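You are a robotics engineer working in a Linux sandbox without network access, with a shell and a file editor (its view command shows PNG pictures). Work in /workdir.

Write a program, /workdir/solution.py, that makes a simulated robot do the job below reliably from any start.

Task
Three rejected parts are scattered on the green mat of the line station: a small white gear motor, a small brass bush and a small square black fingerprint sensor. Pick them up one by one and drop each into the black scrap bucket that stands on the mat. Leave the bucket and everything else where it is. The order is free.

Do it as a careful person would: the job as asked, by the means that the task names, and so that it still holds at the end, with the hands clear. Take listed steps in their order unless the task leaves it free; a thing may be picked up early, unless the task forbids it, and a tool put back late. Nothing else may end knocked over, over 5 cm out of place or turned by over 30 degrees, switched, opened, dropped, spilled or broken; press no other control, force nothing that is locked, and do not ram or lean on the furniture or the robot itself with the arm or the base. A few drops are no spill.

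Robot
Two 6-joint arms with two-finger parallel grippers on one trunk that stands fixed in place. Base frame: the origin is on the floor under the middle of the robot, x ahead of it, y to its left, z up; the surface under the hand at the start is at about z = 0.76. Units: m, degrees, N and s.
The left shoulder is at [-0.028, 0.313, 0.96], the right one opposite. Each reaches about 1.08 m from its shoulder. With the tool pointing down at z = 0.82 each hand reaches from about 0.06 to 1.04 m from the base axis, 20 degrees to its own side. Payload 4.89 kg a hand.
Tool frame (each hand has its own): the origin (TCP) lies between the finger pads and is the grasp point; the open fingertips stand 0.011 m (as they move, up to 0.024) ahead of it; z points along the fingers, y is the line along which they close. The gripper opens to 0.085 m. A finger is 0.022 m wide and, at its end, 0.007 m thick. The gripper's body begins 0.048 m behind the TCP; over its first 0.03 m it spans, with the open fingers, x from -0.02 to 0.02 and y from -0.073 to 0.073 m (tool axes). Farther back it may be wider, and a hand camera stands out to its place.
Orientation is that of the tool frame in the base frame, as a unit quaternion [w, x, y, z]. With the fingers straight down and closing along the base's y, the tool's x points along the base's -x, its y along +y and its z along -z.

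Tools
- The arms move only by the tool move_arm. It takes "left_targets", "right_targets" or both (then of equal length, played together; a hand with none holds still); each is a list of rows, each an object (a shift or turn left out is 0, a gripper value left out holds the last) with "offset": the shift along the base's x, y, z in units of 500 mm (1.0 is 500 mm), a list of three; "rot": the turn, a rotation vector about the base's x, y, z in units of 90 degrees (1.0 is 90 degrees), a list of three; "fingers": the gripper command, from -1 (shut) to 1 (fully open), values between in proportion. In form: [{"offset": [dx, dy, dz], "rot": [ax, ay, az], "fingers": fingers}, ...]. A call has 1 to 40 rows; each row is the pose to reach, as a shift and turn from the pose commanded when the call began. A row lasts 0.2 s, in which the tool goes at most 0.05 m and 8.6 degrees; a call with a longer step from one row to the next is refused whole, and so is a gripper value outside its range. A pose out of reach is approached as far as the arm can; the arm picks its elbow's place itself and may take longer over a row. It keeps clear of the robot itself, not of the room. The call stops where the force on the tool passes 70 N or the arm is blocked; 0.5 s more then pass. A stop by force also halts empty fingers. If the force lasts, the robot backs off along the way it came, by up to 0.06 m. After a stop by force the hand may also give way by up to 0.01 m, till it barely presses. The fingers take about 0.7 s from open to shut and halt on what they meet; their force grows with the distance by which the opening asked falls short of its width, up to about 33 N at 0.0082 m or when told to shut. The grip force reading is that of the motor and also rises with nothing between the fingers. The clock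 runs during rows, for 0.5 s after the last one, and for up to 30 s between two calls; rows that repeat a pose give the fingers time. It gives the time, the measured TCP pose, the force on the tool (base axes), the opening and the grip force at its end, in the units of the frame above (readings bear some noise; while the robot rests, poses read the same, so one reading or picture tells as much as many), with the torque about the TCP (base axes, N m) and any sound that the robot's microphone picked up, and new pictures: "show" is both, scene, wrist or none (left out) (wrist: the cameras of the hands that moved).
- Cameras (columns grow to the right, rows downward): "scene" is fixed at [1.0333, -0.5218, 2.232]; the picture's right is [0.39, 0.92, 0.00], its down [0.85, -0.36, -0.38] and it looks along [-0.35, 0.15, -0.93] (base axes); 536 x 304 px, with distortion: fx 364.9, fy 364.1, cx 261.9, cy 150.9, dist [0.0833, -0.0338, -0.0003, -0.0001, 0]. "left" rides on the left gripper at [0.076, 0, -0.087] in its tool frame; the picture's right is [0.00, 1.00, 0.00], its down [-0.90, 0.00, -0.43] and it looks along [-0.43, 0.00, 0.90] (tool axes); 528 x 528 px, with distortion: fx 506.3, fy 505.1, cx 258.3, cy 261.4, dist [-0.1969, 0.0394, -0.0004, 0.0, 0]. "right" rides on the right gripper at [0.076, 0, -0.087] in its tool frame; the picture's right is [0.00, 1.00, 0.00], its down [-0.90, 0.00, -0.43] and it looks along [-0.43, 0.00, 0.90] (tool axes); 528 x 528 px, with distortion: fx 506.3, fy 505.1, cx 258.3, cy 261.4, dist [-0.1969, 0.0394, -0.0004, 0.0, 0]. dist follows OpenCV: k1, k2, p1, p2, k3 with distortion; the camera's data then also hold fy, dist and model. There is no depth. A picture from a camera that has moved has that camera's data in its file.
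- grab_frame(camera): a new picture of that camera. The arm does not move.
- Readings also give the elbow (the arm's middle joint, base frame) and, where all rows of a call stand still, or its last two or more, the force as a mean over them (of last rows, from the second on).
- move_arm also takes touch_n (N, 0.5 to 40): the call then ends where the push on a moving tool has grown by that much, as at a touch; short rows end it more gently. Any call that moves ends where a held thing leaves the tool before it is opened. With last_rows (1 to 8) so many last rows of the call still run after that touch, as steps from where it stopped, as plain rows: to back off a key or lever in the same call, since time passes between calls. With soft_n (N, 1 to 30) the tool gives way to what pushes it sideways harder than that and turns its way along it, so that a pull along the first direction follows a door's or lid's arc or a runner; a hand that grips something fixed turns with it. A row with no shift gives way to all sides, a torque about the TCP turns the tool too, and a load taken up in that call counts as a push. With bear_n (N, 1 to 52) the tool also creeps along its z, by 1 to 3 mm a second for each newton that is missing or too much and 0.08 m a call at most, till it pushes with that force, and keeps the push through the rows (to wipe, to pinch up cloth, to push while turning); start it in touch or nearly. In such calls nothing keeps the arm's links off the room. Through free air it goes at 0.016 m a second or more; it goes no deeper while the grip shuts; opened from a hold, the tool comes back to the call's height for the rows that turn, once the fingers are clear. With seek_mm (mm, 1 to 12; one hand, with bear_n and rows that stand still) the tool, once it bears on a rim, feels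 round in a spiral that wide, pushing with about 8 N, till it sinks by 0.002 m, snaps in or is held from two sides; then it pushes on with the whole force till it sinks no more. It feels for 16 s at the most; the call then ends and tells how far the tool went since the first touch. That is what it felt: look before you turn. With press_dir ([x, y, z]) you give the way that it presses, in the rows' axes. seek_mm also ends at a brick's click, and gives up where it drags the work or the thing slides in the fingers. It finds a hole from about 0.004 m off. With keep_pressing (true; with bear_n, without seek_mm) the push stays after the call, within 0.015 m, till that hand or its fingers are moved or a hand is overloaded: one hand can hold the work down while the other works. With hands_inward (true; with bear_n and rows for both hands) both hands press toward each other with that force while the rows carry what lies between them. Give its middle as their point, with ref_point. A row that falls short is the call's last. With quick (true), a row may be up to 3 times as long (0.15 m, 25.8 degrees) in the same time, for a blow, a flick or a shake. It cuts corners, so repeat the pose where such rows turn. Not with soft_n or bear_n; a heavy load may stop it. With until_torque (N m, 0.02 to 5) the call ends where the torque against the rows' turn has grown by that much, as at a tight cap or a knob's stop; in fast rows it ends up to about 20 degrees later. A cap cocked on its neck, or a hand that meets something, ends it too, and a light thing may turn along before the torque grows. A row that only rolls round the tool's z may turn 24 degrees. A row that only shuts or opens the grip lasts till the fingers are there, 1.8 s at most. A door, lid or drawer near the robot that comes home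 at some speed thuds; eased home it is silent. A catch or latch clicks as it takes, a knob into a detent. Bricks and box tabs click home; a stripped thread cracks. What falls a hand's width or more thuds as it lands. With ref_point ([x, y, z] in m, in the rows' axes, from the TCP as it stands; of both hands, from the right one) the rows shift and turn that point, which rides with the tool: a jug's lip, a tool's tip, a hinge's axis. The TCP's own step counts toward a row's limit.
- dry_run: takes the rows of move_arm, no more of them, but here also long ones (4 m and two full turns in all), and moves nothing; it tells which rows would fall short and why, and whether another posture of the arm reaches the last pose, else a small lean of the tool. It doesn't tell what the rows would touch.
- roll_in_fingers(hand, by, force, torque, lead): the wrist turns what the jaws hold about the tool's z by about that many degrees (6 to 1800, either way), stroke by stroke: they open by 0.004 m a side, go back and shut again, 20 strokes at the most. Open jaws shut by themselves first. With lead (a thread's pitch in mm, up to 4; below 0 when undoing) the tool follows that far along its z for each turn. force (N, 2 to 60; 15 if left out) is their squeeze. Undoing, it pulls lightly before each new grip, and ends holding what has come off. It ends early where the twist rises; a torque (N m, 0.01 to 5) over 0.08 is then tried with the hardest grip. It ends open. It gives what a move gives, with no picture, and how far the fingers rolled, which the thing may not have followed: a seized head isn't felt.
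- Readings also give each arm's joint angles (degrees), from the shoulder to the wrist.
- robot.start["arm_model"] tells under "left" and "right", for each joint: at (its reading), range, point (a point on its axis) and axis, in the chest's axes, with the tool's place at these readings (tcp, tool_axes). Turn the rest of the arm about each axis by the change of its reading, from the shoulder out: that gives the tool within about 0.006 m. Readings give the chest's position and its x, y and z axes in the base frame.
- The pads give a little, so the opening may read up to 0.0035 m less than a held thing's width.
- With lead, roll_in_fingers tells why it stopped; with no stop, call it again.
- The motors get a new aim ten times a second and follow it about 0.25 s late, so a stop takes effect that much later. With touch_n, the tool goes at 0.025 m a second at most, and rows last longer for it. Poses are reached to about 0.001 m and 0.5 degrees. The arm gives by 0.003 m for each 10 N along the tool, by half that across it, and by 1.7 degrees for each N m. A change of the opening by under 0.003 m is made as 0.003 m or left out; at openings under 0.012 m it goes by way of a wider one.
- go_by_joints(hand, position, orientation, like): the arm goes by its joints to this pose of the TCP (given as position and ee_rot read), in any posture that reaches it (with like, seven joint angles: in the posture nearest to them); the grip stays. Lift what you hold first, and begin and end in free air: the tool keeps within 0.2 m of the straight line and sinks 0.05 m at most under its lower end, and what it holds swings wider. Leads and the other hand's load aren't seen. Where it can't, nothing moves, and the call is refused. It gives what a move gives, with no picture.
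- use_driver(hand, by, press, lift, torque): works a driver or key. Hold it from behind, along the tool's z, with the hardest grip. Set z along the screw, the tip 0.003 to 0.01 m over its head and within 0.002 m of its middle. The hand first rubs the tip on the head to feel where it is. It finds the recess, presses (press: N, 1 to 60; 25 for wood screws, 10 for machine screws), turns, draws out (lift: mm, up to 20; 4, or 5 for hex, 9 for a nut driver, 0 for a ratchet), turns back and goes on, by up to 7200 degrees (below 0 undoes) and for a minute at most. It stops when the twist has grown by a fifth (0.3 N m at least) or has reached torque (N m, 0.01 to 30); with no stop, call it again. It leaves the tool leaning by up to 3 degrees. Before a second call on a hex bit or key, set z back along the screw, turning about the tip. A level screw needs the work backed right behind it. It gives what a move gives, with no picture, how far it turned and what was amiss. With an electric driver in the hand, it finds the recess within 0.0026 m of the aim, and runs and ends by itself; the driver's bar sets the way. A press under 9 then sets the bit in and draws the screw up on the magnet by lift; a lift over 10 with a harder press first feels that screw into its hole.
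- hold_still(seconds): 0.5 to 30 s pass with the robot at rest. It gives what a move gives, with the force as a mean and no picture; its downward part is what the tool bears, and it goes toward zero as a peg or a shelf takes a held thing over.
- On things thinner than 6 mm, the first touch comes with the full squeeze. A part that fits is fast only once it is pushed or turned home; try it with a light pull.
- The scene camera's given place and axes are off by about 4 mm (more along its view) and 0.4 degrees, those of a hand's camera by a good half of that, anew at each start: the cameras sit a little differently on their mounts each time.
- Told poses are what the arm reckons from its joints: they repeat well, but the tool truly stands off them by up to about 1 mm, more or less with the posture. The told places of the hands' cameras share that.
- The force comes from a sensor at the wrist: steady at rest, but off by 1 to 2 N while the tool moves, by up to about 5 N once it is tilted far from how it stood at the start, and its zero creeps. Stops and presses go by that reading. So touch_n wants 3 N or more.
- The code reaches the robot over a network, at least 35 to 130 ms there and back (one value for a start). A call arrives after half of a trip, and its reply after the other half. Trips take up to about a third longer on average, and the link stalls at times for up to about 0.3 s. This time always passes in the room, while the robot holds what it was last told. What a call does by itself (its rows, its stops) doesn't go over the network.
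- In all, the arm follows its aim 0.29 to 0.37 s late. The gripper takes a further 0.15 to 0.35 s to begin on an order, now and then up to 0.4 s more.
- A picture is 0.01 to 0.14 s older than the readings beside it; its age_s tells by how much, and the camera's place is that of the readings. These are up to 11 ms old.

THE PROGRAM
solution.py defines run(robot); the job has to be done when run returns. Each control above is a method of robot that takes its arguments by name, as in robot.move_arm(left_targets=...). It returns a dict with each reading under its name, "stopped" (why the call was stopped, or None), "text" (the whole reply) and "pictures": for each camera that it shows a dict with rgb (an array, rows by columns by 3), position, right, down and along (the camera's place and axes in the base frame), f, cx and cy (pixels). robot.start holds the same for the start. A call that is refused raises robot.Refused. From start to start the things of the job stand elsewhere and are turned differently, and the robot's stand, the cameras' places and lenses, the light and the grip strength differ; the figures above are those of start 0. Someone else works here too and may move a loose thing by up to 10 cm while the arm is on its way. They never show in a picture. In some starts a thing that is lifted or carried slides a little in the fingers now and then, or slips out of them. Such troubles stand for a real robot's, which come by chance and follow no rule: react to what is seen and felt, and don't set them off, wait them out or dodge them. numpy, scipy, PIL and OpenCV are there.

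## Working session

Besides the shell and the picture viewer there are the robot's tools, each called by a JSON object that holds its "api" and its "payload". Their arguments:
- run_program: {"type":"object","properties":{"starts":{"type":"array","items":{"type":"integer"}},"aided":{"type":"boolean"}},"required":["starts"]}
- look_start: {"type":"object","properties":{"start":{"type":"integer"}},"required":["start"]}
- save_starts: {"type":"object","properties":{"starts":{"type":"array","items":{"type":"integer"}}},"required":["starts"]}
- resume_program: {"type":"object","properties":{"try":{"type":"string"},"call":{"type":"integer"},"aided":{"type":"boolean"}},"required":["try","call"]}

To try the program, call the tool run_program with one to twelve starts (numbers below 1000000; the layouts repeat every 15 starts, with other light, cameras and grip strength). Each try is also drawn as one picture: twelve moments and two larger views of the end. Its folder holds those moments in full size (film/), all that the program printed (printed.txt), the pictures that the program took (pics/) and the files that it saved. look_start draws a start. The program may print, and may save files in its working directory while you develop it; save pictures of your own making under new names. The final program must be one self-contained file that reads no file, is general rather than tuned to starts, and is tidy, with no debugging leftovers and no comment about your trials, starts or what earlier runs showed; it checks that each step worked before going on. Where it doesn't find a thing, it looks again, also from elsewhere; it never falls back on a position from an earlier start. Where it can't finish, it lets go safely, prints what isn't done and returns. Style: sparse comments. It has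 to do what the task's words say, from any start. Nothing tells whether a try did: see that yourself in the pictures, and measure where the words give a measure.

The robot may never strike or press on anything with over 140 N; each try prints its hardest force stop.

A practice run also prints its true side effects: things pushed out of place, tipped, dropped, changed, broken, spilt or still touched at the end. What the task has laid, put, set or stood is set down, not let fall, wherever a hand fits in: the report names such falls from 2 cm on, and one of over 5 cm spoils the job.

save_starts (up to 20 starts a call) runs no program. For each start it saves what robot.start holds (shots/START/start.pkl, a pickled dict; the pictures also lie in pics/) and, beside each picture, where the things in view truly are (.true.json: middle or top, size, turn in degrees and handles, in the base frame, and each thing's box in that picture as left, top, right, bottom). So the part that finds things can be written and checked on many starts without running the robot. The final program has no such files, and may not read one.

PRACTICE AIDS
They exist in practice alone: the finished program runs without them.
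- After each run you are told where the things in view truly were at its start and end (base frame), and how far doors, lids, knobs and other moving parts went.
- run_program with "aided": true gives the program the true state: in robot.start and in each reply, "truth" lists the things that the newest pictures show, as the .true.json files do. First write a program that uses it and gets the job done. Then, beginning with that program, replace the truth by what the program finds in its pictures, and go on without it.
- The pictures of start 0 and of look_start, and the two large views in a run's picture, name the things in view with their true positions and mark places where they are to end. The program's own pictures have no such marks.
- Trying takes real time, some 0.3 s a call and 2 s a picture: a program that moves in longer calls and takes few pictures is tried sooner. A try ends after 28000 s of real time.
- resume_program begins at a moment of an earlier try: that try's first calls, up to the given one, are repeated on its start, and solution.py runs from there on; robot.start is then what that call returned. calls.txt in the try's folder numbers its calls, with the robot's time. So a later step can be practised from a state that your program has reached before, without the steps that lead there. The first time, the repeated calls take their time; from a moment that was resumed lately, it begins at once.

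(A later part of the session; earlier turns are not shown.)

```bash
cd /workdir && cat src/b_plan.py
```

```text
# ---------------------------------------------------------------- planning
# A pose is [x, y, z, lean about x, lean about y, yaw]; all zero angles mean fingers straight down.

Grasp = namedtuple("Grasp", "arm top hover low width opening")

FULL_OPENING = 0.085
TRAVEL_Z = RIM_Z + 0.095
HOVER = 0.10
UP = np.array([0.0, 0.0, 1.0])


def wrap(angle):
    return (angle + np.pi) % (2 * np.pi) - np.pi


def tool_axes(pose):
    pose = np.asarray(pose)
    lean = Rotation.from_rotvec(pose[..., 3:6] * [1, 1, 0])
    yaw = Rotation.from_rotvec(pose[..., 3:6] * UP)
    return (lean * yaw).as_matrix() * [-1, 1, -1]


def make_pose(xy, z, yaw, pitch=0.0, roll=0.0):
    """With a positive pitch the fingers point the way the camera looks."""
    return np.array([*xy, z, *(turn(yaw) @ [roll, -pitch]), yaw])


def shifted(pose, shift):
    return np.concatenate([pose[:3] + shift, pose[3:]])


def backed(pose, distance):
    return shifted(pose, -distance * tool_axes(pose)[:, 2])


def raised(pose):
    return shifted(pose, max(0.0, TRAVEL_Z - pose[2]) * UP)


def steps_between(a, b, shift, degrees):
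    angle = np.hypot(np.linalg.norm(b[3:5] - a[3:5]), b[5] - a[5])
    return max(np.linalg.norm(b[:3] - a[:3]) / shift, np.degrees(angle) / degrees)


def along(*poses, shift=0.04):
    legs = [np.linspace(a, b, 2 + int(steps_between(a, b, shift, 20))) for a, b in zip(poses, poses[1:])]
    return np.concatenate(legs)


def fingertip(opening):
    """How far the fingertips stand ahead of the TCP; they swing forward as they shut."""
    return np.sqrt(0.0575 ** 2 - (opening / 2 - 0.0057) ** 2) - 0.033


def tip_depth(pose, opening):
    """How far the lowest corner of a fingertip lies under the TCP."""
    x, y, z = np.abs(tool_axes(pose)[2])
    return 0.010 * x + (opening / 2 + 0.007) * y + fingertip(opening) * z


def gripper_spheres(opening):
    """Rows of x, y, z and radius in the tool frame."""
    half, tip = opening / 2, fingertip(opening)
    finger = [(x, half + 0.006, tip - back, 0.007) for x in (-0.005, 0.005) for back in (0.007, 0.018, 0.03)]
    knuckle = np.linspace((half + 0.023, tip - 0.051), (0.058, -0.08), 4)
    finger += [(x, y, z, 0.011) for x in (-0.008, 0.008) for y, z in knuckle] + [(0, 0.02, -0.07, 0.023)]
    camera = [(0.08, 0, -0.1, 0.022), (0.05, 0, -0.115, 0.012), (-0.044, 0, -0.093, 0.023), (-0.044, 0, -0.115, 0.023)]
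    return np.vstack([finger, np.array(finger) * [1, -1, 1, 1], camera, (0, 0, -0.115, 0.043)])


class Arm:
    UPPER, FORE, OFFSET = 0.425, 0.392, 0.134

    def __init__(self, side, start):
        self.side, self.sign = side, 1 if side == "left" else -1
        self.base = np.add(start["chest position"], start["arm_model"][side]["point"][0])

    def heading(self, xy):
        """The direction in which the arm stretches to have its wrist over xy."""
        d = xy - self.base[:2]
        aside = np.arcsin(np.minimum(self.OFFSET / np.linalg.norm(d, axis=-1), 1))
        return np.arctan2(d[..., 1], d[..., 0]) + self.sign * aside

    def shape(self, poses, opening):
        """Spheres round the gripper, the wrist and the two long links, and whether all poses are in reach."""
        axes, tcp = tool_axes(poses), poses[:, :3]
        tool = axes[:, :, 2]
        wrist = tcp - 0.242 * tool
        heading = self.heading(wrist[:, :2])
        out = np.stack([np.cos(heading), np.sin(heading), 0 * heading], -1)
        left = np.cross(UP, out)
        link = np.cross(tool, left)
        bend = np.linalg.norm(link, axis=1)
        link /= bend[:, None]
        knee = wrist - 0.1 * link
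        cuff = knee + self.sign * 0.127 * left
        far, high = np.sum((cuff - self.base) * out, 1), cuff[:, 2] - self.base[2]
        span = np.hypot(far, high)
        fold = np.clip((self.UPPER ** 2 + span ** 2 - self.FORE ** 2) / (2 * self.UPPER * span), -1, 1)
        rise = np.arctan2(high, far) + np.arccos(fold)
        elbow = self.base + self.UPPER * (np.cos(rise)[:, None] * out + np.sin(rise)[:, None] * UP)
        inward = -self.sign * 0.138 * left
        twist = np.sum(-axes[:, :, 0] * link, 1)
        reachable = np.all((span > 0.17) & (span < 0.80) & (rise < 2.45) & (bend > 0.5) & (twist > -0.96)
                           & (np.abs(poses[:, 5] - heading) < 2.8))

        def rod(a, b, count, radius):
            centres = np.linspace(a, b, count, axis=1)
            return np.dstack([centres, np.full(centres.shape[:2], radius)])

        local = gripper_spheres(opening)
        centres = tcp[:, None] + local[:, :3] @ axes.swapaxes(1, 2)
        gripper = np.dstack([centres, np.broadcast_to(local[:, 3], centres.shape[:2])])
        joints = np.hstack([rod(tcp - 0.14 * tool, wrist - 0.02 * tool, 6, 0.044),
                            rod(wrist, knee - 0.02 * link, 5, 0.045),
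                            rod(knee, cuff + self.sign * 0.025 * left, 6, 0.045)])
        links = np.hstack([rod(cuff, elbow, 12, 0.046), rod(elbow, elbow + inward, 3, 0.065),
                           rod(elbow + inward, self.base + inward, 9, 0.062)])
        return gripper, joints, links, reachable


def sphere_gap(a, b):
    a, b = a.reshape(-1, 4), b.reshape(-1, 4)
    return np.min(cdist(a[:, :3], b[:, :3]) - a[:, 3:] - b[:, 3])


def box_gap(points, radii, low, high):
    beyond = np.maximum(np.maximum(np.subtract(low, points), points - high), 0)
    return np.min(np.linalg.norm(beyond, axis=-1) - radii)


class Room:
    """What the arms have to keep clear of."""

    WALL_TOP = MAT_Z + WALL_HEIGHT
    # Boxes in the bench's frame: three walls, two posts, the rail with its sheets and the lamp.
    FURNITURE = np.array([
        [(0.02, 0.0, 0), (1, 0.02, WALL_TOP)],
        [(0.02, -MAT_WIDTH - 0.02, 0), (1, -MAT_WIDTH, WALL_TOP)],
        [(MAT_DEPTH, -MAT_WIDTH, 0), (1, 0, WALL_TOP)],
        [(MAT_DEPTH - 0.005, -0.05, 0), (1, 0.02, 2)],
        [(MAT_DEPTH - 0.005, -MAT_WIDTH - 0.02, 0), (1, -MAT_WIDTH + 0.05, 2)],
        [(MAT_DEPTH - 0.025, -MAT_WIDTH, 1.2), (1, 0, 2)],
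        [(0.15, -MAT_WIDTH, 1.6), (1, 0, 2)]])
    LAMP_CORD = np.linspace((0.35, -0.62, 1.6, 0.02), (0.56, -0.85, 1.17, 0.02), 12)

    def __init__(self, bench, tray, bucket):
        self.bench, self.tray, self.bucket = bench, tray, bucket

    def bucket_gap(self, spheres):
        radial = np.linalg.norm(spheres[..., :2] - self.bucket, axis=-1)
        z = np.clip(spheres[..., 2], MAT_Z, RIM_Z)
        wall = np.interp(z, [MAT_Z, RIM_Z - 0.08, RIM_Z], [FOOT_RADIUS, RIM_RADIUS - 0.006, RIM_RADIUS - 0.004])
        sideways = np.maximum(np.abs(radial - wall) - 0.012, 0)
        return np.min(np.hypot(sideways, spheres[..., 2] - z) - spheres[..., 3])

    def furniture_gap(self, spheres):
        local = np.column_stack([self.bench.local(spheres[:, :2]), spheres[:, 2:]])
        gap = box_gap(local[:, None, :3], local[:, 3:], self.FURNITURE[:, 0], self.FURNITURE[:, 1])
        gap = min(gap, sphere_gap(local, self.LAMP_CORD))
        if self.tray is not None:
            centre, half, angle = self.tray
            points = np.column_stack([(spheres[:, :2] - centre) @ turn(angle), spheres[:, 2]])
            gap = min(gap, box_gap(points, spheres[:, 3], (*-half, 0), (*half, MAT_Z + TRAY_HEIGHT)))
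        return gap

    def risk(self, arm, poses, opening, other, clutter=()):
        """Zero for a roomy path, more for a tight one, infinite for one that touches or is out of reach."""
        gripper, joints, links, reachable = arm.shape(poses, opening)
        if not reachable:
            return np.inf
        hand = np.hstack([gripper, joints])
        spheres = np.hstack([hand, links]).reshape(-1, 4)
        own = np.linalg.norm(hand[:, :, None, :3] - links[:, None, -9:, :3], axis=-1) - hand[..., 3:] - 0.062
        bulky = spheres[spheres[:, 3] > 0.02]
        gaps = [(self.bucket_gap(spheres), 0.03), (self.furniture_gap(spheres) - 0.002, 0.014),
                (own.min(), 0.03), (sphere_gap(bulky, other) - 0.01, 0.04),
                (np.min(bulky[:, 2] - bulky[:, 3]) - MAT_Z - 0.005, 0.02)]
        low = spheres[spheres[:, 2] - spheres[:, 3] < MAT_Z + 0.024]
        if len(clutter) and len(low):
            gaps.append((np.min(cdist(low[:, :2], clutter) - low[:, 3:]), 0.01))
        return sum(np.inf if gap < 0 else 3 * max(0, 1 - gap / wanted) ** 2 for gap, wanted in gaps)


def cheapest(options, risk):
    """Of (cost, option) pairs, the option with the least sum of cost and risk, and that sum."""
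    best, least = None, np.inf
    for cost, option in sorted(options, key=lambda pair: pair[0]):
        if cost >= least:
            break
        total = cost + risk(option)
        if total < least:
            best, least = option, total
    return best, least


def grasp_options(arm, part):
    """Ways to hold the part, each with a cost that prefers an upright hand."""
    heading = arm.heading(part.xy)
    if part.name == MOTOR:
        gearbox = part.xy + turn(part.angle) @ [0.012, 0]
        holds = [(part.angle + k * np.pi, gearbox, 0.032, 0.0) for k in (0, 1)]
        holds += [(part.angle + k * np.pi, part.xy, 0.064, 0.8) for k in (0.5, 1.5)]
        rolls = {0: 0.0, 8: 0.4, -8: 0.4, 16: 1.2, -16: 1.2, 24: 3.0, -24: 3.0}
    else:
        holds = [(yaw, part.xy, 0.021, 0.0) for yaw in np.radians(np.arange(0, 360, 15))]
        rolls = {0: 0.0, 8: 1.5, -8: 1.5}
    for yaw, xy, width, hold_cost in holds:
        twist = wrap(yaw - heading)
        opening = min(width + 0.022, FULL_OPENING)
        for pitch in (0, 8, -8, 16, -16, 24, -24, 32, -32, 40, -40, 50, -50):
            for roll, roll_cost in rolls.items():
                cost = hold_cost + roll_cost * width / 0.032 + (pitch / 28) ** 2 + abs(pitch) / 80 + 0.15 * abs(twist)
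                yield cost, (arm, make_pose(xy, MAT_Z, heading + twist, *np.radians([pitch, roll])), width, opening)


def make_grasp(arm, spot, width, opening):
    """The poses that bring the fingertips down to the mat at that spot, their lowest corners beside it."""
    axes = tool_axes(spot)
    low = shifted(backed(spot, fingertip(opening)), axes[:, 0] * axes[2, 0] * 0.0095)
    low[2] = MAT_Z + tip_depth(spot, opening)
    hover = backed(low, HOVER)
    return Grasp(arm, raised(hover), hover, low, width, opening)


def plan_drop(room, arm, pose, opening, other):
    """A pose with the fingers in the bucket's mouth, turned as little as may be from this pose."""
    heading = arm.heading(room.bucket)
    options = []
    for lean in (0, 15, 30, 45):
        for short in (0.0, 0.03):
            for depth in (0.05, 0.02, -0.01):
                for yaw in (pose[5], heading, heading - 1.5, heading + 1.5):
                    drop = make_pose(room.bucket - turn(heading) @ [short, 0], RIM_Z - depth, heading, np.radians(lean))
                    drop[5] = yaw
                    options.append((lean / 30 + 20 * short + 12 * (0.05 - depth) + 0.2 * abs(yaw - pose[5]), drop))
    return cheapest(options, lambda drop: room.risk(arm, along(pose, raised(drop), drop), opening, other))


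def plan_grasp(room, part, others, bias):
    """The safest grasp from which the same arm also reaches the bucket."""
    def risk(option):
        grasp = make_grasp(*option)
        arm, other = grasp.arm, others[grasp.arm]
        total = room.risk(arm, along(grasp.low, grasp.hover, shift=0.02), grasp.opening, other, part.clutter)
        if np.isfinite(total):
            total += room.risk(arm, along(grasp.hover, grasp.top), FULL_OPENING, other)
            eye = grasp.hover[:3] + tool_axes(grasp.hover) @ [0.076, 0, -0.087]
            sight = np.linspace((*eye, 0.01), (*part.xy, PART_Z, 0.01), 6)[:-1]
            total += 2.0 * (room.bucket_gap(sight) < 0)
        return total

    options = []
    for arm in others:
        carry = make_pose(arm.base[:2] + [0.45, -0.25 * arm.sign], TRAVEL_Z, arm.heading(room.bucket))
        drop_cost = plan_drop(room, arm, carry, FULL_OPENING, others[arm])[1]
        options += [(cost + drop_cost + bias(*option[:2]), option) for cost, option in grasp_options(arm, part)]
    best = cheapest(options, risk)[0]
    return best and make_grasp(*best)


def rest_pose(arm):
    """Out of the other arm's way, with the camera on the bench."""
    if arm.side == "left":
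        return make_pose((0.38, 0.20), 1.2, np.radians(-65), np.radians(25))
    return make_pose((0.33, -0.82), 1.2, np.radians(45), np.radians(20))
```

```bash
cd /workdir && cat src/c_job.py; cat src/z_debug.py
```

```text
# ---------------------------------------------------------------- doing

class Job:
    def __init__(self, robot):
        self.robot, self.state = robot, robot.start
        self.left, self.right = self.arms = [Arm(side, robot.start) for side in ("left", "right")]
        self.room = None
        self.todo = [MOTOR, BUSH, SENSOR]
        self.seen = {}
        self.misses = []

    def pose(self, arm):
        w, x, y, z = self.state[arm.side + "_ee_rot"]
        axes = Rotation.from_quat([x, y, z, w]).as_matrix()
        position = np.array(self.state[arm.side + "_position"])
        lean = np.cross(-UP, axes[:, 2])
        lean /= np.sinc(np.arccos(np.clip(-axes[2, 2], -1, 1)) / np.pi)
        spin = Rotation.from_rotvec(-lean).apply(-axes[:, 0])
        heading = arm.heading((position - 0.242 * axes[:, 2])[:2])
        return np.array([*position, *lean[:2], heading + wrap(np.arctan2(spin[1], spin[0]) - heading)])

    def opening(self, arm):
        return self.state[arm.side + "_opening"]

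    def partner(self, arm):
        return self.left if arm is self.right else self.right

    def obstacle(self, arm, pose=None):
        pose = self.pose(arm) if pose is None else pose
        spheres = np.hstack(arm.shape(pose[None], FULL_OPENING)[:3])[0]
        return spheres[spheres[:, 3] > 0.02]

    def play(self, arm, poses, opening=None, **options):
        """Run through the poses, a row for each. False if the robot stopped the call."""
        while len(poses):
            start = self.pose(arm)
            count = min(40, 1 + np.sum(np.abs(poses[1:, 5] - start[5]) < 2.0))
            turns = Rotation.from_matrix(tool_axes(poses[:count]) @ tool_axes(start).T).as_rotvec()
            rows = [{"offset": ((pose[:3] - start[:3]) / 0.5).tolist(), "rot": (rot / (np.pi / 2)).tolist()}
                    for pose, rot in zip(poses, turns)]
            if opening is not None:
                rows[0]["fingers"] = float(np.clip(2 * opening / FULL_OPENING - 1, -1, 1))
            self.state = self.robot.move_arm(**{arm.side + "_targets": rows}, **options)
            if self.state["stopped"]:
                return False
            poses = poses[count:]
        return True

    def move(self, arm, *goals, stride=0.04, **options):
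        """Go through the goals, easing in and out of each leg. True if the last one was reached."""
        poses, start = [], self.pose(arm)
        for goal in goals:
            count = int(np.ceil(steps_between(start, goal, stride, 8)))
            speeds = np.array([1 / 3, 2 / 3] + [1] * max(count - 2, 0) + [2 / 3, 1 / 3] if count > 1 else [1])
            poses += [start + t * (goal - start) for t in np.cumsum(speeds) / speeds.sum()]
            start = goal
        finished = self.play(arm, np.array(poses + [start]), **options)
        return finished and steps_between(self.pose(arm), start, 0.004, 2) < 1

    def set_fingers(self, arm, opening):
        fingers = float(np.clip(2 * opening / FULL_OPENING - 1, -1, 1))
        self.state = self.robot.move_arm(**{arm.side + "_targets": [{"fingers": fingers}]})

    def route(self, arm, goal):
        """Goals that lead up past the bucket's rim and over to the goal, or None if there is no clear way."""
        pose, other = self.pose(arm), self.obstacle(self.partner(arm))
        opening = self.opening(arm)
        lift = []
        if pose[2] < TRAVEL_Z - 0.01:
            asides = [(0.0, (0, 0))] + [(r * 10, turn(a) @ [r, 0]) for r in (0.03, 0.07) for a in np.arange(8) * np.pi / 4]
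            bends = [(cost, shifted(pose, [*aside, 0.02 * bool(cost)])) for cost, aside in asides]
            bend = cheapest(bends, lambda p: self.room.risk(arm, along(p, raised(p)), opening, other))[0]
            lift = [raised(pose)] if bend is None else [bend, raised(bend)]
            pose = lift[-1]
        middle = make_pose(arm.base[:2] + [0.42, -0.3 * arm.sign * (arm is self.left)], TRAVEL_Z + 0.03, (pose[5] + goal[5]) / 2)
        ways = [(0, [goal]), (2, [middle, goal])]
        way = cheapest(ways, lambda goals: self.room.risk(arm, along(pose, *goals)[1:], opening, other))[0]
        return way and lift + way

    def travel(self, arm, goal, **options):
        if steps_between(self.pose(arm), goal, 0.004, 2) < 1:
            return True
        goals = self.route(arm, goal)
        return goals is not None and self.move(arm, *goals, **options)

    def make_way(self, arm):
        """Send the other arm to its rest."""
        other = self.partner(arm)
        return self.travel(other, rest_pose(other), opening=FULL_OPENING)

    def photograph(self, camera):
        return View(self.robot.grab_frame(camera=camera)["pictures"][camera])

    def note(self, views):
        """Record the parts that these views show, each from the nearest camera; return their names."""
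        parts = [part for view in views for part in find_parts(view, self.room.bench)]
        parts = {part.name: part for part in sorted(parts, key=lambda part: -part.distance)}
        self.seen.update(parts)
        return set(parts)

    def look(self, arm):
        """Find the bucket anew with all three cameras. Returns this hand's view and whether the bucket was seen."""
        views = [self.photograph(camera) for camera in (arm.side, self.partner(arm).side, "scene")]
        bucket = find_bucket(views, self.room.bench)
        if bucket is not None:
            moved = np.linalg.norm(bucket - self.room.bucket) > 0.015
            self.room.bucket = bucket if moved else (2 * self.room.bucket + bucket) / 3
        return views[0], bucket is not None

    def survey(self):
        """Find the bench, the tray and the bucket from high over the front of the bench."""
        views = [View(self.robot.start["pictures"][arm.side]) for arm in self.arms]
        for x, y in ((0.33, -0.62), (0.27, -0.5), (0.42, -0.72)):
            for arm, xy in ((self.right, (x, y)), (self.left, (x + 0.03, -0.1))):
                self.move(arm, make_pose(xy, 1.26, 0), opening=FULL_OPENING)
            views += [self.photograph(arm.side) for arm in self.arms]
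            bench = find_bench(views)
            bucket = bench and find_bucket(views + [self.photograph("scene")], bench)
            if bucket is not None:
                self.room = Room(bench, find_tray(views, bench), bucket)
                self.note(views)
                return True
        return False

    def viewpoints(self):
        """Places and headings from which the camera sees all the mat, round the bucket too."""
        bench = self.room.bench
        for v in (-0.88, -0.52, -0.16):
            yield bench.world((0.06, v)), 1.24, 0.0
        for angle in np.radians([90, -90, 30, -30, 150, -150]):
            yield self.room.bucket + turn(angle) @ [0.19, 0], TRAVEL_Z + 0.03, angle + np.pi
        for u, v in ((0.36, -0.14), (0.36, -0.88), (0.36, -0.4), (0.36, -0.64), (0.1, -0.7), (0.1, -0.3)):
            yield bench.world((u, v)), TRAVEL_Z, 0.0

    def look_from(self, xy, z, yaw):
        """Take a look with whichever hand gets there best."""
        options = []
        for arm in self.arms:
            heading = arm.heading(xy)
            for twist in (0, 0.8, -0.8):
                for lean in (0, 15):
                    pose = make_pose(xy, z, heading, np.radians(lean))
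                    pose[5] = heading + wrap(yaw + twist - heading)
                    away = np.linalg.norm(self.pose(arm)[:2] - xy)
                    options.append((abs(twist) + lean / 15 + away, (arm, pose)))
        others = self.resting()
        best = cheapest(options, lambda o: self.room.risk(o[0], o[1][None], FULL_OPENING, others[o[0]]))[0]
        if best and self.make_way(best[0]) and self.travel(*best, opening=FULL_OPENING):
            return self.note([self.look(best[0])[0]])
        return set()

    def resting(self):
        """For each arm, the other one at its rest."""
        return {self.partner(arm): self.obstacle(arm, rest_pose(arm)) for arm in self.arms}

    def search(self, name):
        return any(name in self.look_from(*viewpoint) for viewpoint in self.viewpoints())

    def plan(self, name, current=None):
        """A grasp unlike those that failed, and like the current one if that still does."""
        def unlike(a, b):
            return np.linalg.norm(a[3:5] - b[3:5]) + abs(a[5] - b[5])

        def bias(arm, pose):
            cost = sum(1.5 * max(0, 1 - unlike(pose, miss.low) / 0.6) for miss in self.misses
                       if miss.arm is arm and np.linalg.norm(miss.low[:2] - pose[:2]) < 0.04)
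            if current:
                cost += min(3 * unlike(pose, current.low), 1.5) if arm is current.arm else 2
            return cost

        return plan_grasp(self.room, self.seen[name], self.resting(), bias)

    def approach(self, name):
        """Bring a hand over the part, planning anew after each look. Returns the grasp that a close look confirms."""
        grasp, close = None, False
        for _ in range(8):
            grasp = self.plan(name, grasp)
            if grasp is None:
                print(f"There is no clear way to the {name} where it was seen.")
                return None
            arm = grasp.arm
            pose = self.pose(arm)
            if close and steps_between(pose, grasp.hover, 0.015, 12) < 1:
                return grasp
            shortcut = along(pose, grasp.hover)[1:]
            close = (steps_between(raised(pose), grasp.top, 0.05, 30) < 1
                     and np.isfinite(self.room.risk(arm, shortcut, FULL_OPENING, self.resting()[arm])))
            if close:
                arrived = self.move(arm, grasp.hover, opening=FULL_OPENING)
            else:
                arrived = self.make_way(arm) and self.travel(arm, grasp.top, opening=FULL_OPENING)
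            if not arrived:
                self.misses.append(grasp)
                return None
            if name not in self.note([self.look(arm)[0]]) and close:
                return None
        return None

    def holding(self, arm, width):
        return 0.35 * width < self.opening(arm) < width + 0.012

    def take(self, grasp):
        """Feel down to the mat round the part, grip it and lift it."""
        arm = grasp.arm
        near = backed(grasp.low, 0.032)
        self.set_fingers(arm, grasp.opening)
        if self.move(arm, grasp.hover, near, stride=0.025):
            self.move(arm, backed(grasp.low, -0.006), stride=0.003, touch_n=4)
            pose = self.pose(arm)
            if abs(pose[2] - grasp.low[2]) < 0.007:
                swing = fingertip(grasp.width) - fingertip(grasp.opening)
                self.move(arm, shifted(pose, (swing + 0.002) * UP))
                self.set_fingers(arm, 0)
                if self.holding(arm, grasp.width) and self.move(arm, grasp.hover, stride=0.02):
                    return self.holding(arm, grasp.width)
        return False

    def drop(self, grasp):
        """Carry the part to the bucket and let go with the fingers in its mouth."""
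        arm = grasp.arm
        other = self.obstacle(self.partner(arm))
        over = None
        for _ in range(5):
            pose = raised(self.pose(arm))
            goal = plan_drop(self.room, arm, pose, FULL_OPENING, other)[0]
            if goal is None:
                return False
            if over is not None and np.linalg.norm(over - self.room.bucket) < 0.015:
                if self.move(arm, raised(goal), goal, stride=0.02) and self.holding(arm, grasp.width):
                    self.set_fingers(arm, FULL_OPENING)
                    self.state = self.robot.hold_still(seconds=0.5)
                    return self.opening(arm) > grasp.width + 0.01 and self.move(arm, raised(goal))
            elif self.travel(arm, raised(goal), stride=0.03):
                over = self.room.bucket
                if not self.look(arm)[1]:
                    over = None
            if not self.holding(arm, grasp.width):
                return False
        return False

    def fetch(self, name):
        grasp = self.approach(name)
        if grasp is None:
            return False
        if not self.take(grasp):
            self.misses.append(grasp)
            self.set_fingers(grasp.arm, grasp.opening)
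            self.move(grasp.arm, grasp.hover, stride=0.02)
            return False
        return self.drop(grasp)

    def work(self):
        if not self.survey():
            print("Not done: the bench and its scrap bucket were not found.")
            return
        tries = dict.fromkeys(self.todo, 0)
        while self.todo and min(tries[name] for name in self.todo) < 8:
            name = min(self.todo, key=lambda n: (n not in self.seen, tries[n]))
            tries[name] += 1
            if name not in self.seen and not self.search(name):
                tries[name] += 3
                continue
            if self.fetch(name):
                self.todo.remove(name)
            self.seen.pop(name, None)
        for arm in self.arms:
            self.make_way(arm)
        print("Not done: " + ", ".join(self.todo) if self.todo else "All three parts are in the scrap bucket.")


def run(robot):
    Job(robot).work()


import pickle as _pk, time as _time
_run = run
import builtins as _b
_LOG = []
def print(*a):
    t = " ".join(map(str, a)); _LOG.append(t)
    if t.startswith(("Not done", "All three", "There", "The ", "Stopped")): _b.print(t)
class _Spy:
    def __init__(s, r):
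        s.r = r; s.start = r.start; s.Refused = r.Refused; s.frames = []; s.truth = {}; s.t = 0; s.state = r.start
        s._see(r.start)
    def _see(s, o):
        for t in o.get("truth") or []:
            old = s.truth.get(t["name"])
            if old and (np.linalg.norm(np.subtract(old["centre"], t["centre"])) > .003):
                print(f"   TRUTH t={s.t} {t['name']} {old['centre']} -> {t['centre']} tilt {t['tilt']}")
            s.truth[t["name"]] = t
        for c, p in (o.get("pictures") or {}).items():
            q = dict(p); q["rgb"] = cv2.imencode(".png", p["rgb"])[1]
            s.frames.append((s.t, c, q, dict(s.truth), {k: v for k, v in s.state.items() if k.endswith(("position", "rot", "opening"))}))
    def __getattr__(s, n):
        f = getattr(s.r, n)
        def g(**k):
            o = f(**k)
            if "time_s" in o: s.t = o["time_s"]
            if n != "grab_frame":
                s.state = o
                h = "left" if "left_targets" in k else "right"
                extra = {a: b for a, b in o.items() if "sound" in a or "heard" in a}
                print(f" t={s.t} {n} {h} rows={len(k.get(h + '_targets', []))} {o.get(h + '_position')} open={o.get(h + '_opening')} F={o.get(h + '_ft_force')} {extra or ''} {('STOP ' + o['stopped'][:110]) if o.get('stopped') else ''}")
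                known = ("left", "right", "time_s", "chest", "stopped in")
                for l in o["text"].split("\n"):
                    if not l.startswith(known): print("   TEXT", l[:200])
            s._see(o)
            return o
        return g
def _trace(cls, name, show=lambda r: r):
    f = getattr(cls, name)
    def g(self, *a, **k):
        r = f(self, *a, **k)
        print(f"{name}({a[0] if a and isinstance(a[0], str) else ''}) -> {show(self, r)}")
        return r
    setattr(cls, name, g)
def _err(job, name, xy):
    t = job.robot.truth.get(name)
    return f"{np.round(xy, 3)}" + (f" err {np.round((xy - t['centre'][:2]) * 1000)}" if t else "")
_trace(Job, "look", lambda j, r: f"bucket {r[1]} {_err(j, 'scrap bin', j.room.bucket)}")
_trace(Job, "note", lambda j, r: "; ".join(f"{n} {_err(j, n, j.seen[n].xy)} {j.seen[n].length:.3f}x{j.seen[n].width:.3f} c{len(j.seen[n].clutter)}" for n in r))
_trace(Job, "plan", lambda j, g: g and f"{g.arm.side} {np.round(g.low[:3], 3)} yaw {np.degrees(g.low[5]):.0f} lean {np.degrees(turn(-g.low[5]) @ g.low[3:5]).round()} w {g.width}")
_trace(Job, "survey", lambda j, r: r and f"{j.room.bench.origin.round(3)} {np.degrees(j.room.bench.angle):.1f} {_err(j, 'scrap bin', j.room.bucket)}")
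for _n in ("take", "drop", "fetch", "search"): _trace(Job, _n, lambda j, r: r)
def run(robot):
    spy = _Spy(robot)
    try: _run(spy)
    finally:
        _pk.dump(spy.frames, open("frames.pkl", "wb")); open("log.txt", "w").write("\n".join(_LOG))
        _b.print("fetch failed:", sum(l.startswith("fetch") and l.endswith("False") for l in _LOG), "other stops:", sum("STOP" in l and "as much as" not in l for l in _LOG))
```

```bash
cd /workdir && ls runs/008_start5 && grep -v "^ t=.*move_arm.*rows=[0-9]* .*F=[^S]*$" runs/008_start5/log.txt | cut -c1-200 | head -220
```

```text
calls.txt
film
film.png
frames.pkl
log.txt
pics
printed.txt
solution.py
note() -> fingerprint sensor [ 0.432 -0.644] err [-2.  4.] 0.024x0.023 c0; gear motor [ 0.773 -0.219] err [ 5. -3.] 0.068x0.052 c97; brass bush [ 0.432 -0.167] err [ 3. -2.] 0.026x0.025 c0
survey() -> [0.325 0.047] -0.5 [ 0.547 -0.38 ] err [-2.  0.]
plan(gear motor) -> left [ 0.759 -0.225  0.794] yaw -126 lean [24.  8.] w 0.032
look() -> bucket True [ 0.548 -0.381] err [-1. -1.]
note() -> gear motor [ 0.766 -0.22 ] err [-2. -4.] 0.070x0.037 c0
plan(gear motor) -> left [ 0.751 -0.226  0.794] yaw -127 lean [24.  8.] w 0.032
look() -> bucket True [ 0.547 -0.381] err [-2. -1.]
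note() -> gear motor [ 0.766 -0.22 ] err [-2. -4.] 0.073x0.042 c0
plan(gear motor) -> left [ 0.752 -0.226  0.792] yaw -122 lean [24.  0.] w 0.032
 t=24.1 move_arm left rows=16 [0.752, -0.226, 0.7922] open=0.0543 F=[0.9, 1.1, 0.6]  STOP stopped in row 14 (left hand): the force on the tool changed by as much as was asked; the commanded pose now l
   TRUTH t=27.3 gear motor [0.768, -0.216, 0.771] -> [0.782, -0.225, 0.771] tilt 0
take() -> False
fetch(gear motor) -> False
plan(brass bush) -> right [ 0.43  -0.168  0.783] yaw 15 lean [ 0. -8.] w 0.021
look() -> bucket True [ 0.547 -0.382] err [-2. -2.]
note() -> brass bush [ 0.424 -0.162] err [-5.  3.] 0.024x0.023 c0
plan(brass bush) -> right [ 0.422 -0.163  0.783] yaw 15 lean [ 0. -8.] w 0.021
look() -> bucket True [ 0.547 -0.382] err [-2. -2.]
note() -> brass bush [ 0.424 -0.163] err [-5.  2.] 0.029x0.022 c0
plan(brass bush) -> right [ 0.422 -0.163  0.783] yaw 15 lean [ 0. -8.] w 0.021
 t=53.6 move_arm right rows=16 [0.4232, -0.1633, 0.7836] open=0.0432 F=[-0.1, -1.0, 0.8]  STOP stopped in row 14 (right hand): the force on the tool changed by as much as was asked; the commanded pose
   TRUTH t=56.2 brass bush [0.429, -0.165, 0.768] -> [0.428, -0.162, 0.768] tilt 0
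   TRUTH t=58.5 brass bush [0.428, -0.162, 0.768] -> [0.415, -0.165, 0.863] tilt 0
take() -> True
 t=60.1 move_arm right rows=24 [0.409, -0.1664, 0.9639] open=0.0 F=[0.4, -0.6, -0.2] {'heard': 'thud'} STOP stopped in row 6 (right hand): the held thing left the tool; the commanded pose is now the m
   TEXT heard: thud
   TRUTH t=60.1 brass bush [0.415, -0.165, 0.863] -> [0.415, -0.165, 0.768] tilt 0
drop() -> False
fetch(brass bush) -> False
plan(fingerprint sensor) -> right [ 0.432 -0.644  0.782] yaw -45 lean [0. 0.] w 0.021
look() -> bucket True [ 0.547 -0.382] err [-2. -2.]
note() -> fingerprint sensor [ 0.435 -0.643] err [1. 5.] 0.024x0.023 c0
plan(fingerprint sensor) -> right [ 0.435 -0.643  0.782] yaw -45 lean [0. 0.] w 0.021
look() -> bucket True [ 0.547 -0.383] err [-2. -3.]
note() -> fingerprint sensor [ 0.435 -0.644] err [1. 4.] 0.023x0.023 c0
plan(fingerprint sensor) -> right [ 0.435 -0.644  0.782] yaw -45 lean [0. 0.] w 0.021
 t=77.4 move_arm right rows=16 [0.4343, -0.6446, 0.7825] open=0.0429 F=[0.4, -0.2, 0.6]  STOP stopped in row 14 (right hand): the force on the tool changed by as much as was asked; the commanded pose 
   TRUTH t=82.9 fingerprint sensor [0.436, -0.646, 0.766] -> [0.436, -0.646, 0.861] tilt 1
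take() -> True
 t=85.3 move_arm right rows=25 [0.4346, -0.6436, 1.0793] open=0.0 F=[-0.3, -0.2, -0.8] {'heard': 'thud'} STOP stopped in row 10 (right hand): the held thing left the tool; the commanded pose is now th
   TEXT heard: thud
   TRUTH t=85.3 fingerprint sensor [0.436, -0.646, 0.861] -> [0.433, -0.646, 0.766] tilt 0
drop() -> False
fetch(fingerprint sensor) -> False
look() -> bucket True [ 0.547 -0.383] err [-2. -3.]
note() -> fingerprint sensor [ 0.431 -0.641] err [-2.  5.] 0.025x0.024 c0
look() -> bucket True [ 0.547 -0.383] err [-2. -3.]
note() -> fingerprint sensor [ 0.429 -0.641] err [-4.  5.] 0.024x0.023 c0
look() -> bucket True [ 0.547 -0.383] err [-2. -3.]
note() -> gear motor [ 0.787 -0.228] err [ 5. -3.] 0.069x0.051 c0; brass bush [ 0.418 -0.167] err [ 3. -2.] 0.025x0.025 c0
search(gear motor) -> True
plan(gear motor) -> left [ 0.775 -0.232  0.794] yaw 58 lean [-24.   8.] w 0.032
look() -> bucket True [ 0.547 -0.384] err [-2. -4.]
note() -> gear motor [ 0.785 -0.223] err [3. 2.] 0.068x0.038 c0
plan(gear motor) -> left [ 0.773 -0.228  0.794] yaw 58 lean [-24.   8.] w 0.032
look() -> bucket True [ 0.547 -0.384] err [-2. -4.]
note() -> gear motor [ 0.785 -0.223] err [3. 2.] 0.069x0.041 c0
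plan(gear motor) -> left [ 0.773 -0.228  0.794] yaw 59 lean [-24.   8.] w 0.032
 t=114.4 move_arm left rows=16 [0.7734, -0.2287, 0.7933] open=0.054 F=[0.8, 0.5, 0.2]  STOP stopped in row 15 (left hand): the force on the tool changed by as much as was asked; the commanded pose now
 t=117.2 move_arm left rows=1 [0.7727, -0.2284, 0.8041] open=0.0 F=[0.9, 0.4, -0.8]  STOP stopped in row 1 (left hand): the held thing left the tool; the commanded pose is now the measured one
   TRUTH t=117.2 gear motor [0.782, -0.225, 0.771] -> [0.801, -0.237, 0.771] tilt 0
take() -> False
fetch(gear motor) -> False
plan(brass bush) -> right [ 0.416 -0.168  0.783] yaw 15 lean [ 0. -8.] w 0.021
look() -> bucket True [ 0.547 -0.384] err [-2. -4.]
note() -> brass bush [ 0.41  -0.163] err [-5.  2.] 0.024x0.023 c0
plan(brass bush) -> right [ 0.408 -0.163  0.783] yaw 15 lean [-0. -8.] w 0.021
look() -> bucket True [ 0.547 -0.384] err [-2. -4.]
note() -> brass bush [ 0.411 -0.163] err [-4.  2.] 0.029x0.022 c0
plan(brass bush) -> right [ 0.409 -0.163  0.783] yaw 15 lean [ 0. -8.] w 0.021
 t=144.9 move_arm right rows=16 [0.4084, -0.1635, 0.7836] open=0.0432 F=[0.2, -0.4, 1.2]  STOP stopped in row 14 (right hand): the force on the tool changed by as much as was asked; the commanded pose
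   TRUTH t=148.1 brass bush [0.415, -0.165, 0.768] -> [0.414, -0.162, 0.768] tilt 0
   TRUTH t=150.4 brass bush [0.414, -0.162, 0.768] -> [0.402, -0.166, 0.862] tilt 0
take() -> True
   TRUTH t=155.9 brass bush [0.402, -0.166, 0.862] -> [0.55, -0.382, 1.104] tilt 8
look() -> bucket True [ 0.548 -0.382] err [-1. -2.]
   TRUTH t=159.2 brass bush [0.55, -0.383, 1.104] -> [0.551, -0.381, 0.96] tilt 8
   TEXT heard: thud
   TRUTH t=161.1 brass bush [0.551, -0.381, 0.96] -> [0.577, -0.394, 0.772] tilt 180
 t=162.2 hold_still right rows=0 [0.5479, -0.3823, 0.9804] open=0.0852 F=[-0.1, -0.1, 0.9]  
drop() -> True
fetch(brass bush) -> True
plan(fingerprint sensor) -> right [ 0.429 -0.641  0.782] yaw -45 lean [0. 0.] w 0.021
look() -> bucket True [ 0.547 -0.382] err [-2. -2.]
note() -> fingerprint sensor [ 0.434 -0.641] err [1. 5.] 0.024x0.023 c0
plan(fingerprint sensor) -> right [ 0.434 -0.641  0.782] yaw -45 lean [0. 0.] w 0.021
look() -> bucket True [ 0.547 -0.383] err [-2. -3.]
note() -> fingerprint sensor [ 0.433 -0.642] err [0. 4.] 0.024x0.022 c0
plan(fingerprint sensor) -> right [ 0.433 -0.642  0.782] yaw -45 lean [0. 0.] w 0.021
 t=178.4 move_arm right rows=16 [0.4333, -0.6424, 0.7825] open=0.0435 F=[0.1, -0.2, 1.0]  STOP stopped in row 14 (right hand): the force on the tool changed by as much as was asked; the commanded pose
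   TRUTH t=183.9 fingerprint sensor [0.434, -0.644, 0.766] -> [0.435, -0.644, 0.862] tilt 0
take() -> True
   TRUTH t=189.6 fingerprint sensor [0.435, -0.644, 0.862] -> [0.549, -0.384, 1.102] tilt 0
look() -> bucket True [ 0.547 -0.382] err [-2. -2.]
   TRUTH t=192.9 fingerprint sensor [0.549, -0.384, 1.102] -> [0.549, -0.383, 0.957] tilt 0
   TEXT heard: thud
   TRUTH t=194.8 fingerprint sensor [0.549, -0.383, 0.957] -> [0.553, -0.375, 0.77] tilt 180
 t=195.8 hold_still right rows=0 [0.5471, -0.3817, 0.9795] open=0.0852 F=[-0.1, -0.2, 0.5]  
drop() -> True
fetch(fingerprint sensor) -> True
look() -> bucket True [ 0.547 -0.382] err [-2. -2.]
note() -> 
look() -> bucket True [ 0.547 -0.382] err [-2. -2.]
note() -> 
look() -> bucket True [ 0.547 -0.382] err [-2. -2.]
note() -> 
look() -> bucket True [ 0.547 -0.382] err [-2. -2.]
note() -> 
look() -> bucket True [ 0.547 -0.382] err [-2. -2.]
note() -> 
look() -> bucket True [ 0.548 -0.382] err [-1. -2.]
note() -> 
look() -> bucket True [ 0.547 -0.382] err [-2. -2.]
note() -> 
look() -> bucket True [ 0.547 -0.382] err [-2. -2.]
note() -> 
look() -> bucket True [ 0.547 -0.382] err [-2. -2.]
note() -> 
look() -> bucket True [ 0.547 -0.382] err [-2. -2.]
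note() -> gear motor [ 0.799 -0.235] err [-3.  2.] 0.071x0.045 c0
search(gear motor) -> True
plan(gear motor) -> left [ 0.797 -0.236  0.781] yaw -27 lean [  8. -32.] w 0.064
look() -> bucket True [ 0.547 -0.383] err [-2. -3.]
note() -> 
plan(gear motor) -> left [ 0.797 -0.236  0.781] yaw -27 lean [  8. -32.] w 0.064
look() -> bucket True [ 0.547 -0.383] err [-2. -3.]
note() -> 
fetch(gear motor) -> False
look() -> bucket True [ 0.547 -0.383] err [-2. -3.]
note() -> 
look() -> bucket True [ 0.547 -0.382] err [-2. -2.]
note() -> 
look() -> bucket True [ 0.547 -0.382] err [-2. -2.]
note() -> 
look() -> bucket True [ 0.547 -0.381] err [-2. -1.]
note() -> 
look() -> bucket True [ 0.547 -0.382] err [-2. -2.]
note() -> 
look() -> bucket True [ 0.548 -0.382] err [-1. -2.]
note() -> 
look() -> bucket True [ 0.547 -0.382] err [-2. -2.]
note() -> 
look() -> bucket True [ 0.547 -0.382] err [-2. -2.]
note() -> 
look() -> bucket True [ 0.547 -0.382] err [-2. -2.]
note() -> 
look() -> bucket True [ 0.547 -0.382] err [-2. -2.]
note() -> gear motor [ 0.799 -0.235] err [-3.  2.] 0.070x0.045 c0
search(gear motor) -> True
plan(gear motor) -> left [ 0.796 -0.236  0.781] yaw -27 lean [  8. -32.] w 0.064
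look() -> bucket True [ 0.547 -0.383] err [-2. -3.]
note() -> 
plan(gear motor) -> left [ 0.796 -0.236  0.781] yaw -27 lean [  8. -32.] w 0.064
look() -> bucket True [ 0.547 -0.383] err [-2. -3.]
note() -> 
fetch(gear motor) -> False
look() -> bucket True [ 0.547 -0.383] err [-2. -3.]
note() -> 
look() -> bucket True [ 0.547 -0.383] err [-2. -3.]
note() -> 
look() -> bucket True [ 0.547 -0.383] err [-2. -3.]
note() -> 
look() -> bucket True [ 0.547 -0.382] err [-2. -2.]
note() -> 
look() -> bucket True [ 0.547 -0.382] err [-2. -2.]
note() -> 
look() -> bucket True [ 0.548 -0.382] err [-1. -2.]
note() -> 
look() -> bucket True [ 0.547 -0.383] err [-2. -3.]
note() -> 
look() -> bucket True [ 0.547 -0.382] err [-2. -2.]
note() -> 
look() -> bucket True [ 0.547 -0.382] err [-2. -2.]
note() -> 
look() -> bucket True [ 0.547 -0.382] err [-2. -2.]
note() -> gear motor [ 0.799 -0.234] err [-3.  3.] 0.071x0.045 c0
search(gear motor) -> True
plan(gear motor) -> left [ 0.797 -0.235  0.781] yaw -27 lean [  8. -32.] w 0.064
look() -> bucket True [ 0.547 -0.383] err [-2. -3.]
note() -> 
plan(gear motor) -> left [ 0.797 -0.235  0.781] yaw -27 lean [  8. -32.] w 0.064
look() -> bucket True [ 0.547 -0.383] err [-2. -3.]
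note() -> 
fetch(gear motor) -> False
look() -> bucket True [ 0.547 -0.383] err [-2. -3.]
note() -> 
look() -> bucket True [ 0.547 -0.382] err [-2. -2.]
note() -> 
look() -> bucket True [ 0.547 -0.382] err [-2. -2.]
note() -> 
look() -> bucket True [ 0.547 -0.381] err [-2. -1.]
note() -> 
look() -> bucket True [ 0.547 -0.382] err [-2. -2.]
note() -> 
look() -> bucket True [ 0.548 -0.382] err [-1. -2.]
note() -> 
look() -> bucket True [ 0.547 -0.382] err [-2. -2.]
note() -> 
look() -> bucket True [ 0.547 -0.382] err [-2. -2.]
note() -> 
look() -> bucket True [ 0.547 -0.382] err [-2. -2.]
note() -> 
look() -> bucket True [ 0.547 -0.382] err [-2. -2.]
note() -> gear motor [ 0.799 -0.234] err [-3.  3.] 0.072x0.046 c0
search(gear motor) -> True
plan(gear motor) -> left [ 0.797 -0.235  0.781] yaw -27 lean [  8. -32.] w 0.064
look() -> bucket True [ 0.547 -0.383] err [-2. -3.]
note() -> 
plan(gear motor) -> left [ 0.797 -0.235  0.781] yaw -27 lean [  8. -32.] w 0.064
look() -> bucket True [ 0.547 -0.383] err [-2. -3.]
note() -> 
fetch(gear motor) -> False
look() -> bucket True [ 0.547 -0.383] err [-2. -3.]
note() -> 
look() -> bucket True [ 0.547 -0.383] err [-2. -3.]
note() -> 
look() -> bucket True [ 0.547 -0.383] err [-2. -3.]
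note() -> 
look() -> bucket True [ 0.547 -0.382] err [-2. -2.]
note() -> 
```

```bash
cd /workdir && cat dev/t_plan.py dev/t_vis.py dev/mont.py dev/cam.py dev/probe_head.py; nproc; free -g
```

```text
import sys,time;sys.path[:0]=['dev','src']
exec(open('src/a_vision.py').read()+open('src/b_plan.py').read())
import pickle
from mont import truth
s=pickle.load(open('shots/0/start.pkl','rb')); arms=[Arm(k,s) for k in ('left','right')]
def body(a,p): return np.hstack(a.shape(p[None],.085)[:3])[0]
others={arms[0]:body(arms[1],rest_pose(arms[1])),arms[1]:body(arms[0],rest_pose(arms[0]))}
def show(g,room):
    gr,j,l,_=g.arm.shape(along(g.low,g.hover,g.top,shift=.01),g.opening); sp=np.hstack([gr,j,l]).reshape(-1,4)
    d=plan_drop(room,g.arm,g.top,g.opening,others[g.arm])[0]
    return f"{g.arm.side[0]} w{g.width} yaw {np.degrees(g.low[5]):.0f} lean {np.degrees(turn(-g.low[5])@g.low[3:5]).round()} gaps {room.bucket_gap(sp):.3f} {room.furniture_gap(sp):.3f} drop "+('None' if d is None else f"{d[2]:.2f} {np.degrees(np.hypot(*d[3:5])):.0f}")
if __name__=='__main__':
  print([a.shape(rest_pose(a)[None],.085)[3] for a in arms])
  for a in arms:
    p=make_pose(s[a.side+'_position'][:2],s[a.side+'_position'][2],0); print(a.shape(p[None],.085)[2][0,11],s[a.side+'_elbow'])
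  for i in range(15):
    for k in range(i,100,15):
        st=pickle.load(open(f'shots/{k}/start.pkl','rb')); W=[View(st['pictures'][n]) for n in ('left','right')]
        b=find_bench(W)
        if b: break
    T=truth(i); room=Room(b,find_tray(W,b),np.array(T['scrap bin']['centre'][:2]))
    for n in (MOTOR,BUSH,SENSOR):
        t0=time.time(); p=Part(n,np.array(T[n]['centre'][:2]),np.radians(T[n]['yaw']-90),0,0,(),0)
        g=plan_grasp(room,p,others,lambda a,p:0)
        print(i,n[:5],'d %.3f'%np.linalg.norm(p.xy-room.bucket),g and show(g,room),'%.1fs'%(time.time()-t0))
import sys,time;sys.path[:0]=['dev','src']
import pickle,numpy as np
from a_vision import *
from mont import truth
rng=range(int(sys.argv[1]),int(sys.argv[2]))
err={k:[] for k in (MOTOR,BUSH,SENSOR,'bucket','ang')}; dims={k:[] for k in (MOTOR,BUSH,SENSOR)}
for i in rng:
    s=pickle.load(open(f'shots/{i}/start.pkl','rb')); T=truth(i); t0=time.time()
    V={k:View(p) for k,p in s['pictures'].items()}; W=[V['left'],V['right']]
    b=find_bench(W); t1=time.time()
    if b is None: print(i,'no bench'); continue
    tr=find_tray(W,b); bu=find_bucket(list(V.values()),b); t2=time.time()
    e=np.full(2,9) if bu is None else bu-T['scrap bin']['centre'][:2]; err['bucket'].append(np.linalg.norm(e))
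    msg=''
    for n in ('left','right'):
        P=find_parts(V[n],b)
        for p in P:
            d=np.linalg.norm(p.xy-T[p.name]['centre'][:2])
            if d>.015: msg+=f' FALSE {n} {p.name} {p.xy.round(3)} {p.length:.3f} {p.width:.3f}'
            else:
                err[p.name].append(d); dims[p.name].append((p.length,p.width))
                if p.name==MOTOR: err['ang'].append((np.degrees(p.angle)-T[MOTOR]['yaw']+90+180)%360-180)
        for k in (MOTOR,BUSH,SENSOR):
            u,v=V[n].pixels(np.array(T[k]['centre'][:2])[None,None],.77)
            if 25<u<503 and 20<v<325 and k not in [p.name for p in P]: msg+=f' MISS {n} {k} {int(u[0,0])},{int(v[0,0])}'
    if i<15 or msg or np.linalg.norm(e)>.008: print(i,b.origin.round(3),round(np.degrees(b.angle),1),'tray',None if tr is None else (b.local(tr[0]).round(3),tr[1].round(3)),'bucket',(e*1000).round(),msg,'%.1f %.1f %.1f'%(t1-t0,t2-t1,time.time()-t2))
for k,v in err.items(): print(k,len(v),np.percentile(v,[0,50,90,100]).round(4))
for k,v in dims.items(): print(k,np.percentile(v,[0,50,100],axis=0).round(4).tolist())
import pickle,json,numpy as np,cv2,sys
def truth(i):
    d={}
    for c in ['scene','left','right']:
        for t in json.load(open(f'shots/{i}/pics/000_{c}.true.json'))['things']:
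            d[t['name']]=t
    return d
if __name__=='__main__':
    ids=[int(a) for a in sys.argv[2:]]
    rows=[]
    for i in ids:
        s=pickle.load(open(f'shots/{i}/start.pkl','rb'))
        p=s['pictures']
        sc=cv2.resize(p['scene']['rgb'],None,fx=528/304,fy=528/304,interpolation=cv2.INTER_CUBIC)
        r=np.hstack([sc,p['right']['rgb'],p['left']['rgb']]).copy()
        cv2.putText(r,str(i),(5,25),0,1,(255,0,0),2)
        rows.append(r)
    cv2.imwrite(sys.argv[1],np.vstack(rows)[...,::-1])
import numpy as np,cv2,pickle,json
class Cam:
    def __init__(s,p):
        s.rgb=p['rgb']; s.pos=np.array(p['position']); s.R=np.array([p['right'],p['down'],p['along']])
        s.K=np.array([[p['f'],0,p['cx']],[0,p.get('fy',p['f']),p['cy']],[0,0,1]]); s.d=np.array(p['dist'],float)
    def proj(s,P):
        c=(np.asarray(P)-s.pos)@s.R.T; x=c[...,0]/c[...,2]; y=c[...,1]/c[...,2]; r=x*x+y*y
        k1,k2,p1,p2,k3=s.d; g=1+r*(k1+r*(k2+r*k3))
        u=(x*g+2*p1*x*y+p2*(r+2*x*x))*s.K[0,0]+s.K[0,2]; v=(y*g+p1*(r+2*y*y)+2*p2*x*y)*s.K[1,1]+s.K[1,2]
        bad=(c[...,2]<=0)|(r>1.0)
        return np.stack([np.where(bad,-99,u),np.where(bad,-99,v)],-1)
    def ray(s,uv):
        n=cv2.undistortPointsIter(np.asarray(uv,float).reshape(-1,1,2),s.K,s.d,None,None,(3,30,1e-8)).reshape(-1,2)
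        return np.c_[n,np.ones(len(n))]@s.R
    def hit(s,uv,z,ax=2):
        r=s.ray(uv); return s.pos+r*((z-s.pos[ax])/r[:,ax])[:,None]
    def warp(s,P):
        uv=s.proj(P).astype(np.float32); return cv2.remap(s.rgb,uv[...,0],uv[...,1],cv2.INTER_LINEAR)
def tri(obs):
    A=np.zeros((3,3));b=np.zeros(3)
    for c,uv in obs:
        r=c.ray([uv])[0]; r/=np.linalg.norm(r); M=np.eye(3)-np.outer(r,r); A+=M; b+=M@c.pos
    return np.linalg.solve(A,b)
def start(i):
    s=pickle.load(open(f'/workdir/shots/{i}/start.pkl','rb')); return s,{k:Cam(v) for k,v in s['pictures'].items()}
import numpy as np, pickle
from scipy.spatial.transform import Rotation as Rot
DOWN=np.diag([-1.,1,-1])
def ori(yaw=0,tilt=0,side=0):
    return Rot.from_euler('z',yaw,degrees=True).as_matrix()@DOWN@Rot.from_euler('y',tilt,degrees=True).as_matrix()@Rot.from_euler('x',side,degrees=True).as_matrix()
class H:
    def __init__(s,robot): s.r=robot; s.last=robot.start; s.log=[]
    def pose(s,h):
        q=s.last[h+'_ee_rot']; return np.array(s.last[h+'_position']),Rot.from_quat([*q[1:],q[0]]).as_matrix()
    def go(s,h,p,R=None,w=None,show=None,**k):
        p0,R0=s.pose(h); R=R0 if R is None else R
        d=np.array(p)-p0; rv=Rot.from_matrix(R@R0.T).as_rotvec()
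        n=int(max(1,np.ceil(np.linalg.norm(d)/.04),np.ceil(np.degrees(np.linalg.norm(rv))/7)))
        rows=[dict(offset=list(d*t/.5),rot=list(rv*t/(np.pi/2))) for t in list(np.arange(1,n+1)/n)+[1,1]]
        if w is not None:
            for r in rows: r['fingers']=w
        if show: k['show']=show
        s.last=s.r.move_arm(**{h+'_targets':rows},**k)
        print(h,np.round(p,4),'->',s.last[h+'_position'],s.last['stopped'],s.last[h+'_opening'],s.last[h+'_ft_force'],s.last[h+'_joint angles'],s.last['time_s'])
        return s.last
    def snap(s,c,name):
        o=s.r.grab_frame(camera=c); s.log.append((name,o['pictures'][c],{k:v for k,v in s.last.items() if k!='pictures'})); return o
    def save(s): pickle.dump(s.log,open('log.pkl','wb'))
2
               total        used        free      shared  buff/cache   available
Mem:               3           0           3           0           0           3
Swap:              0           0           0
```

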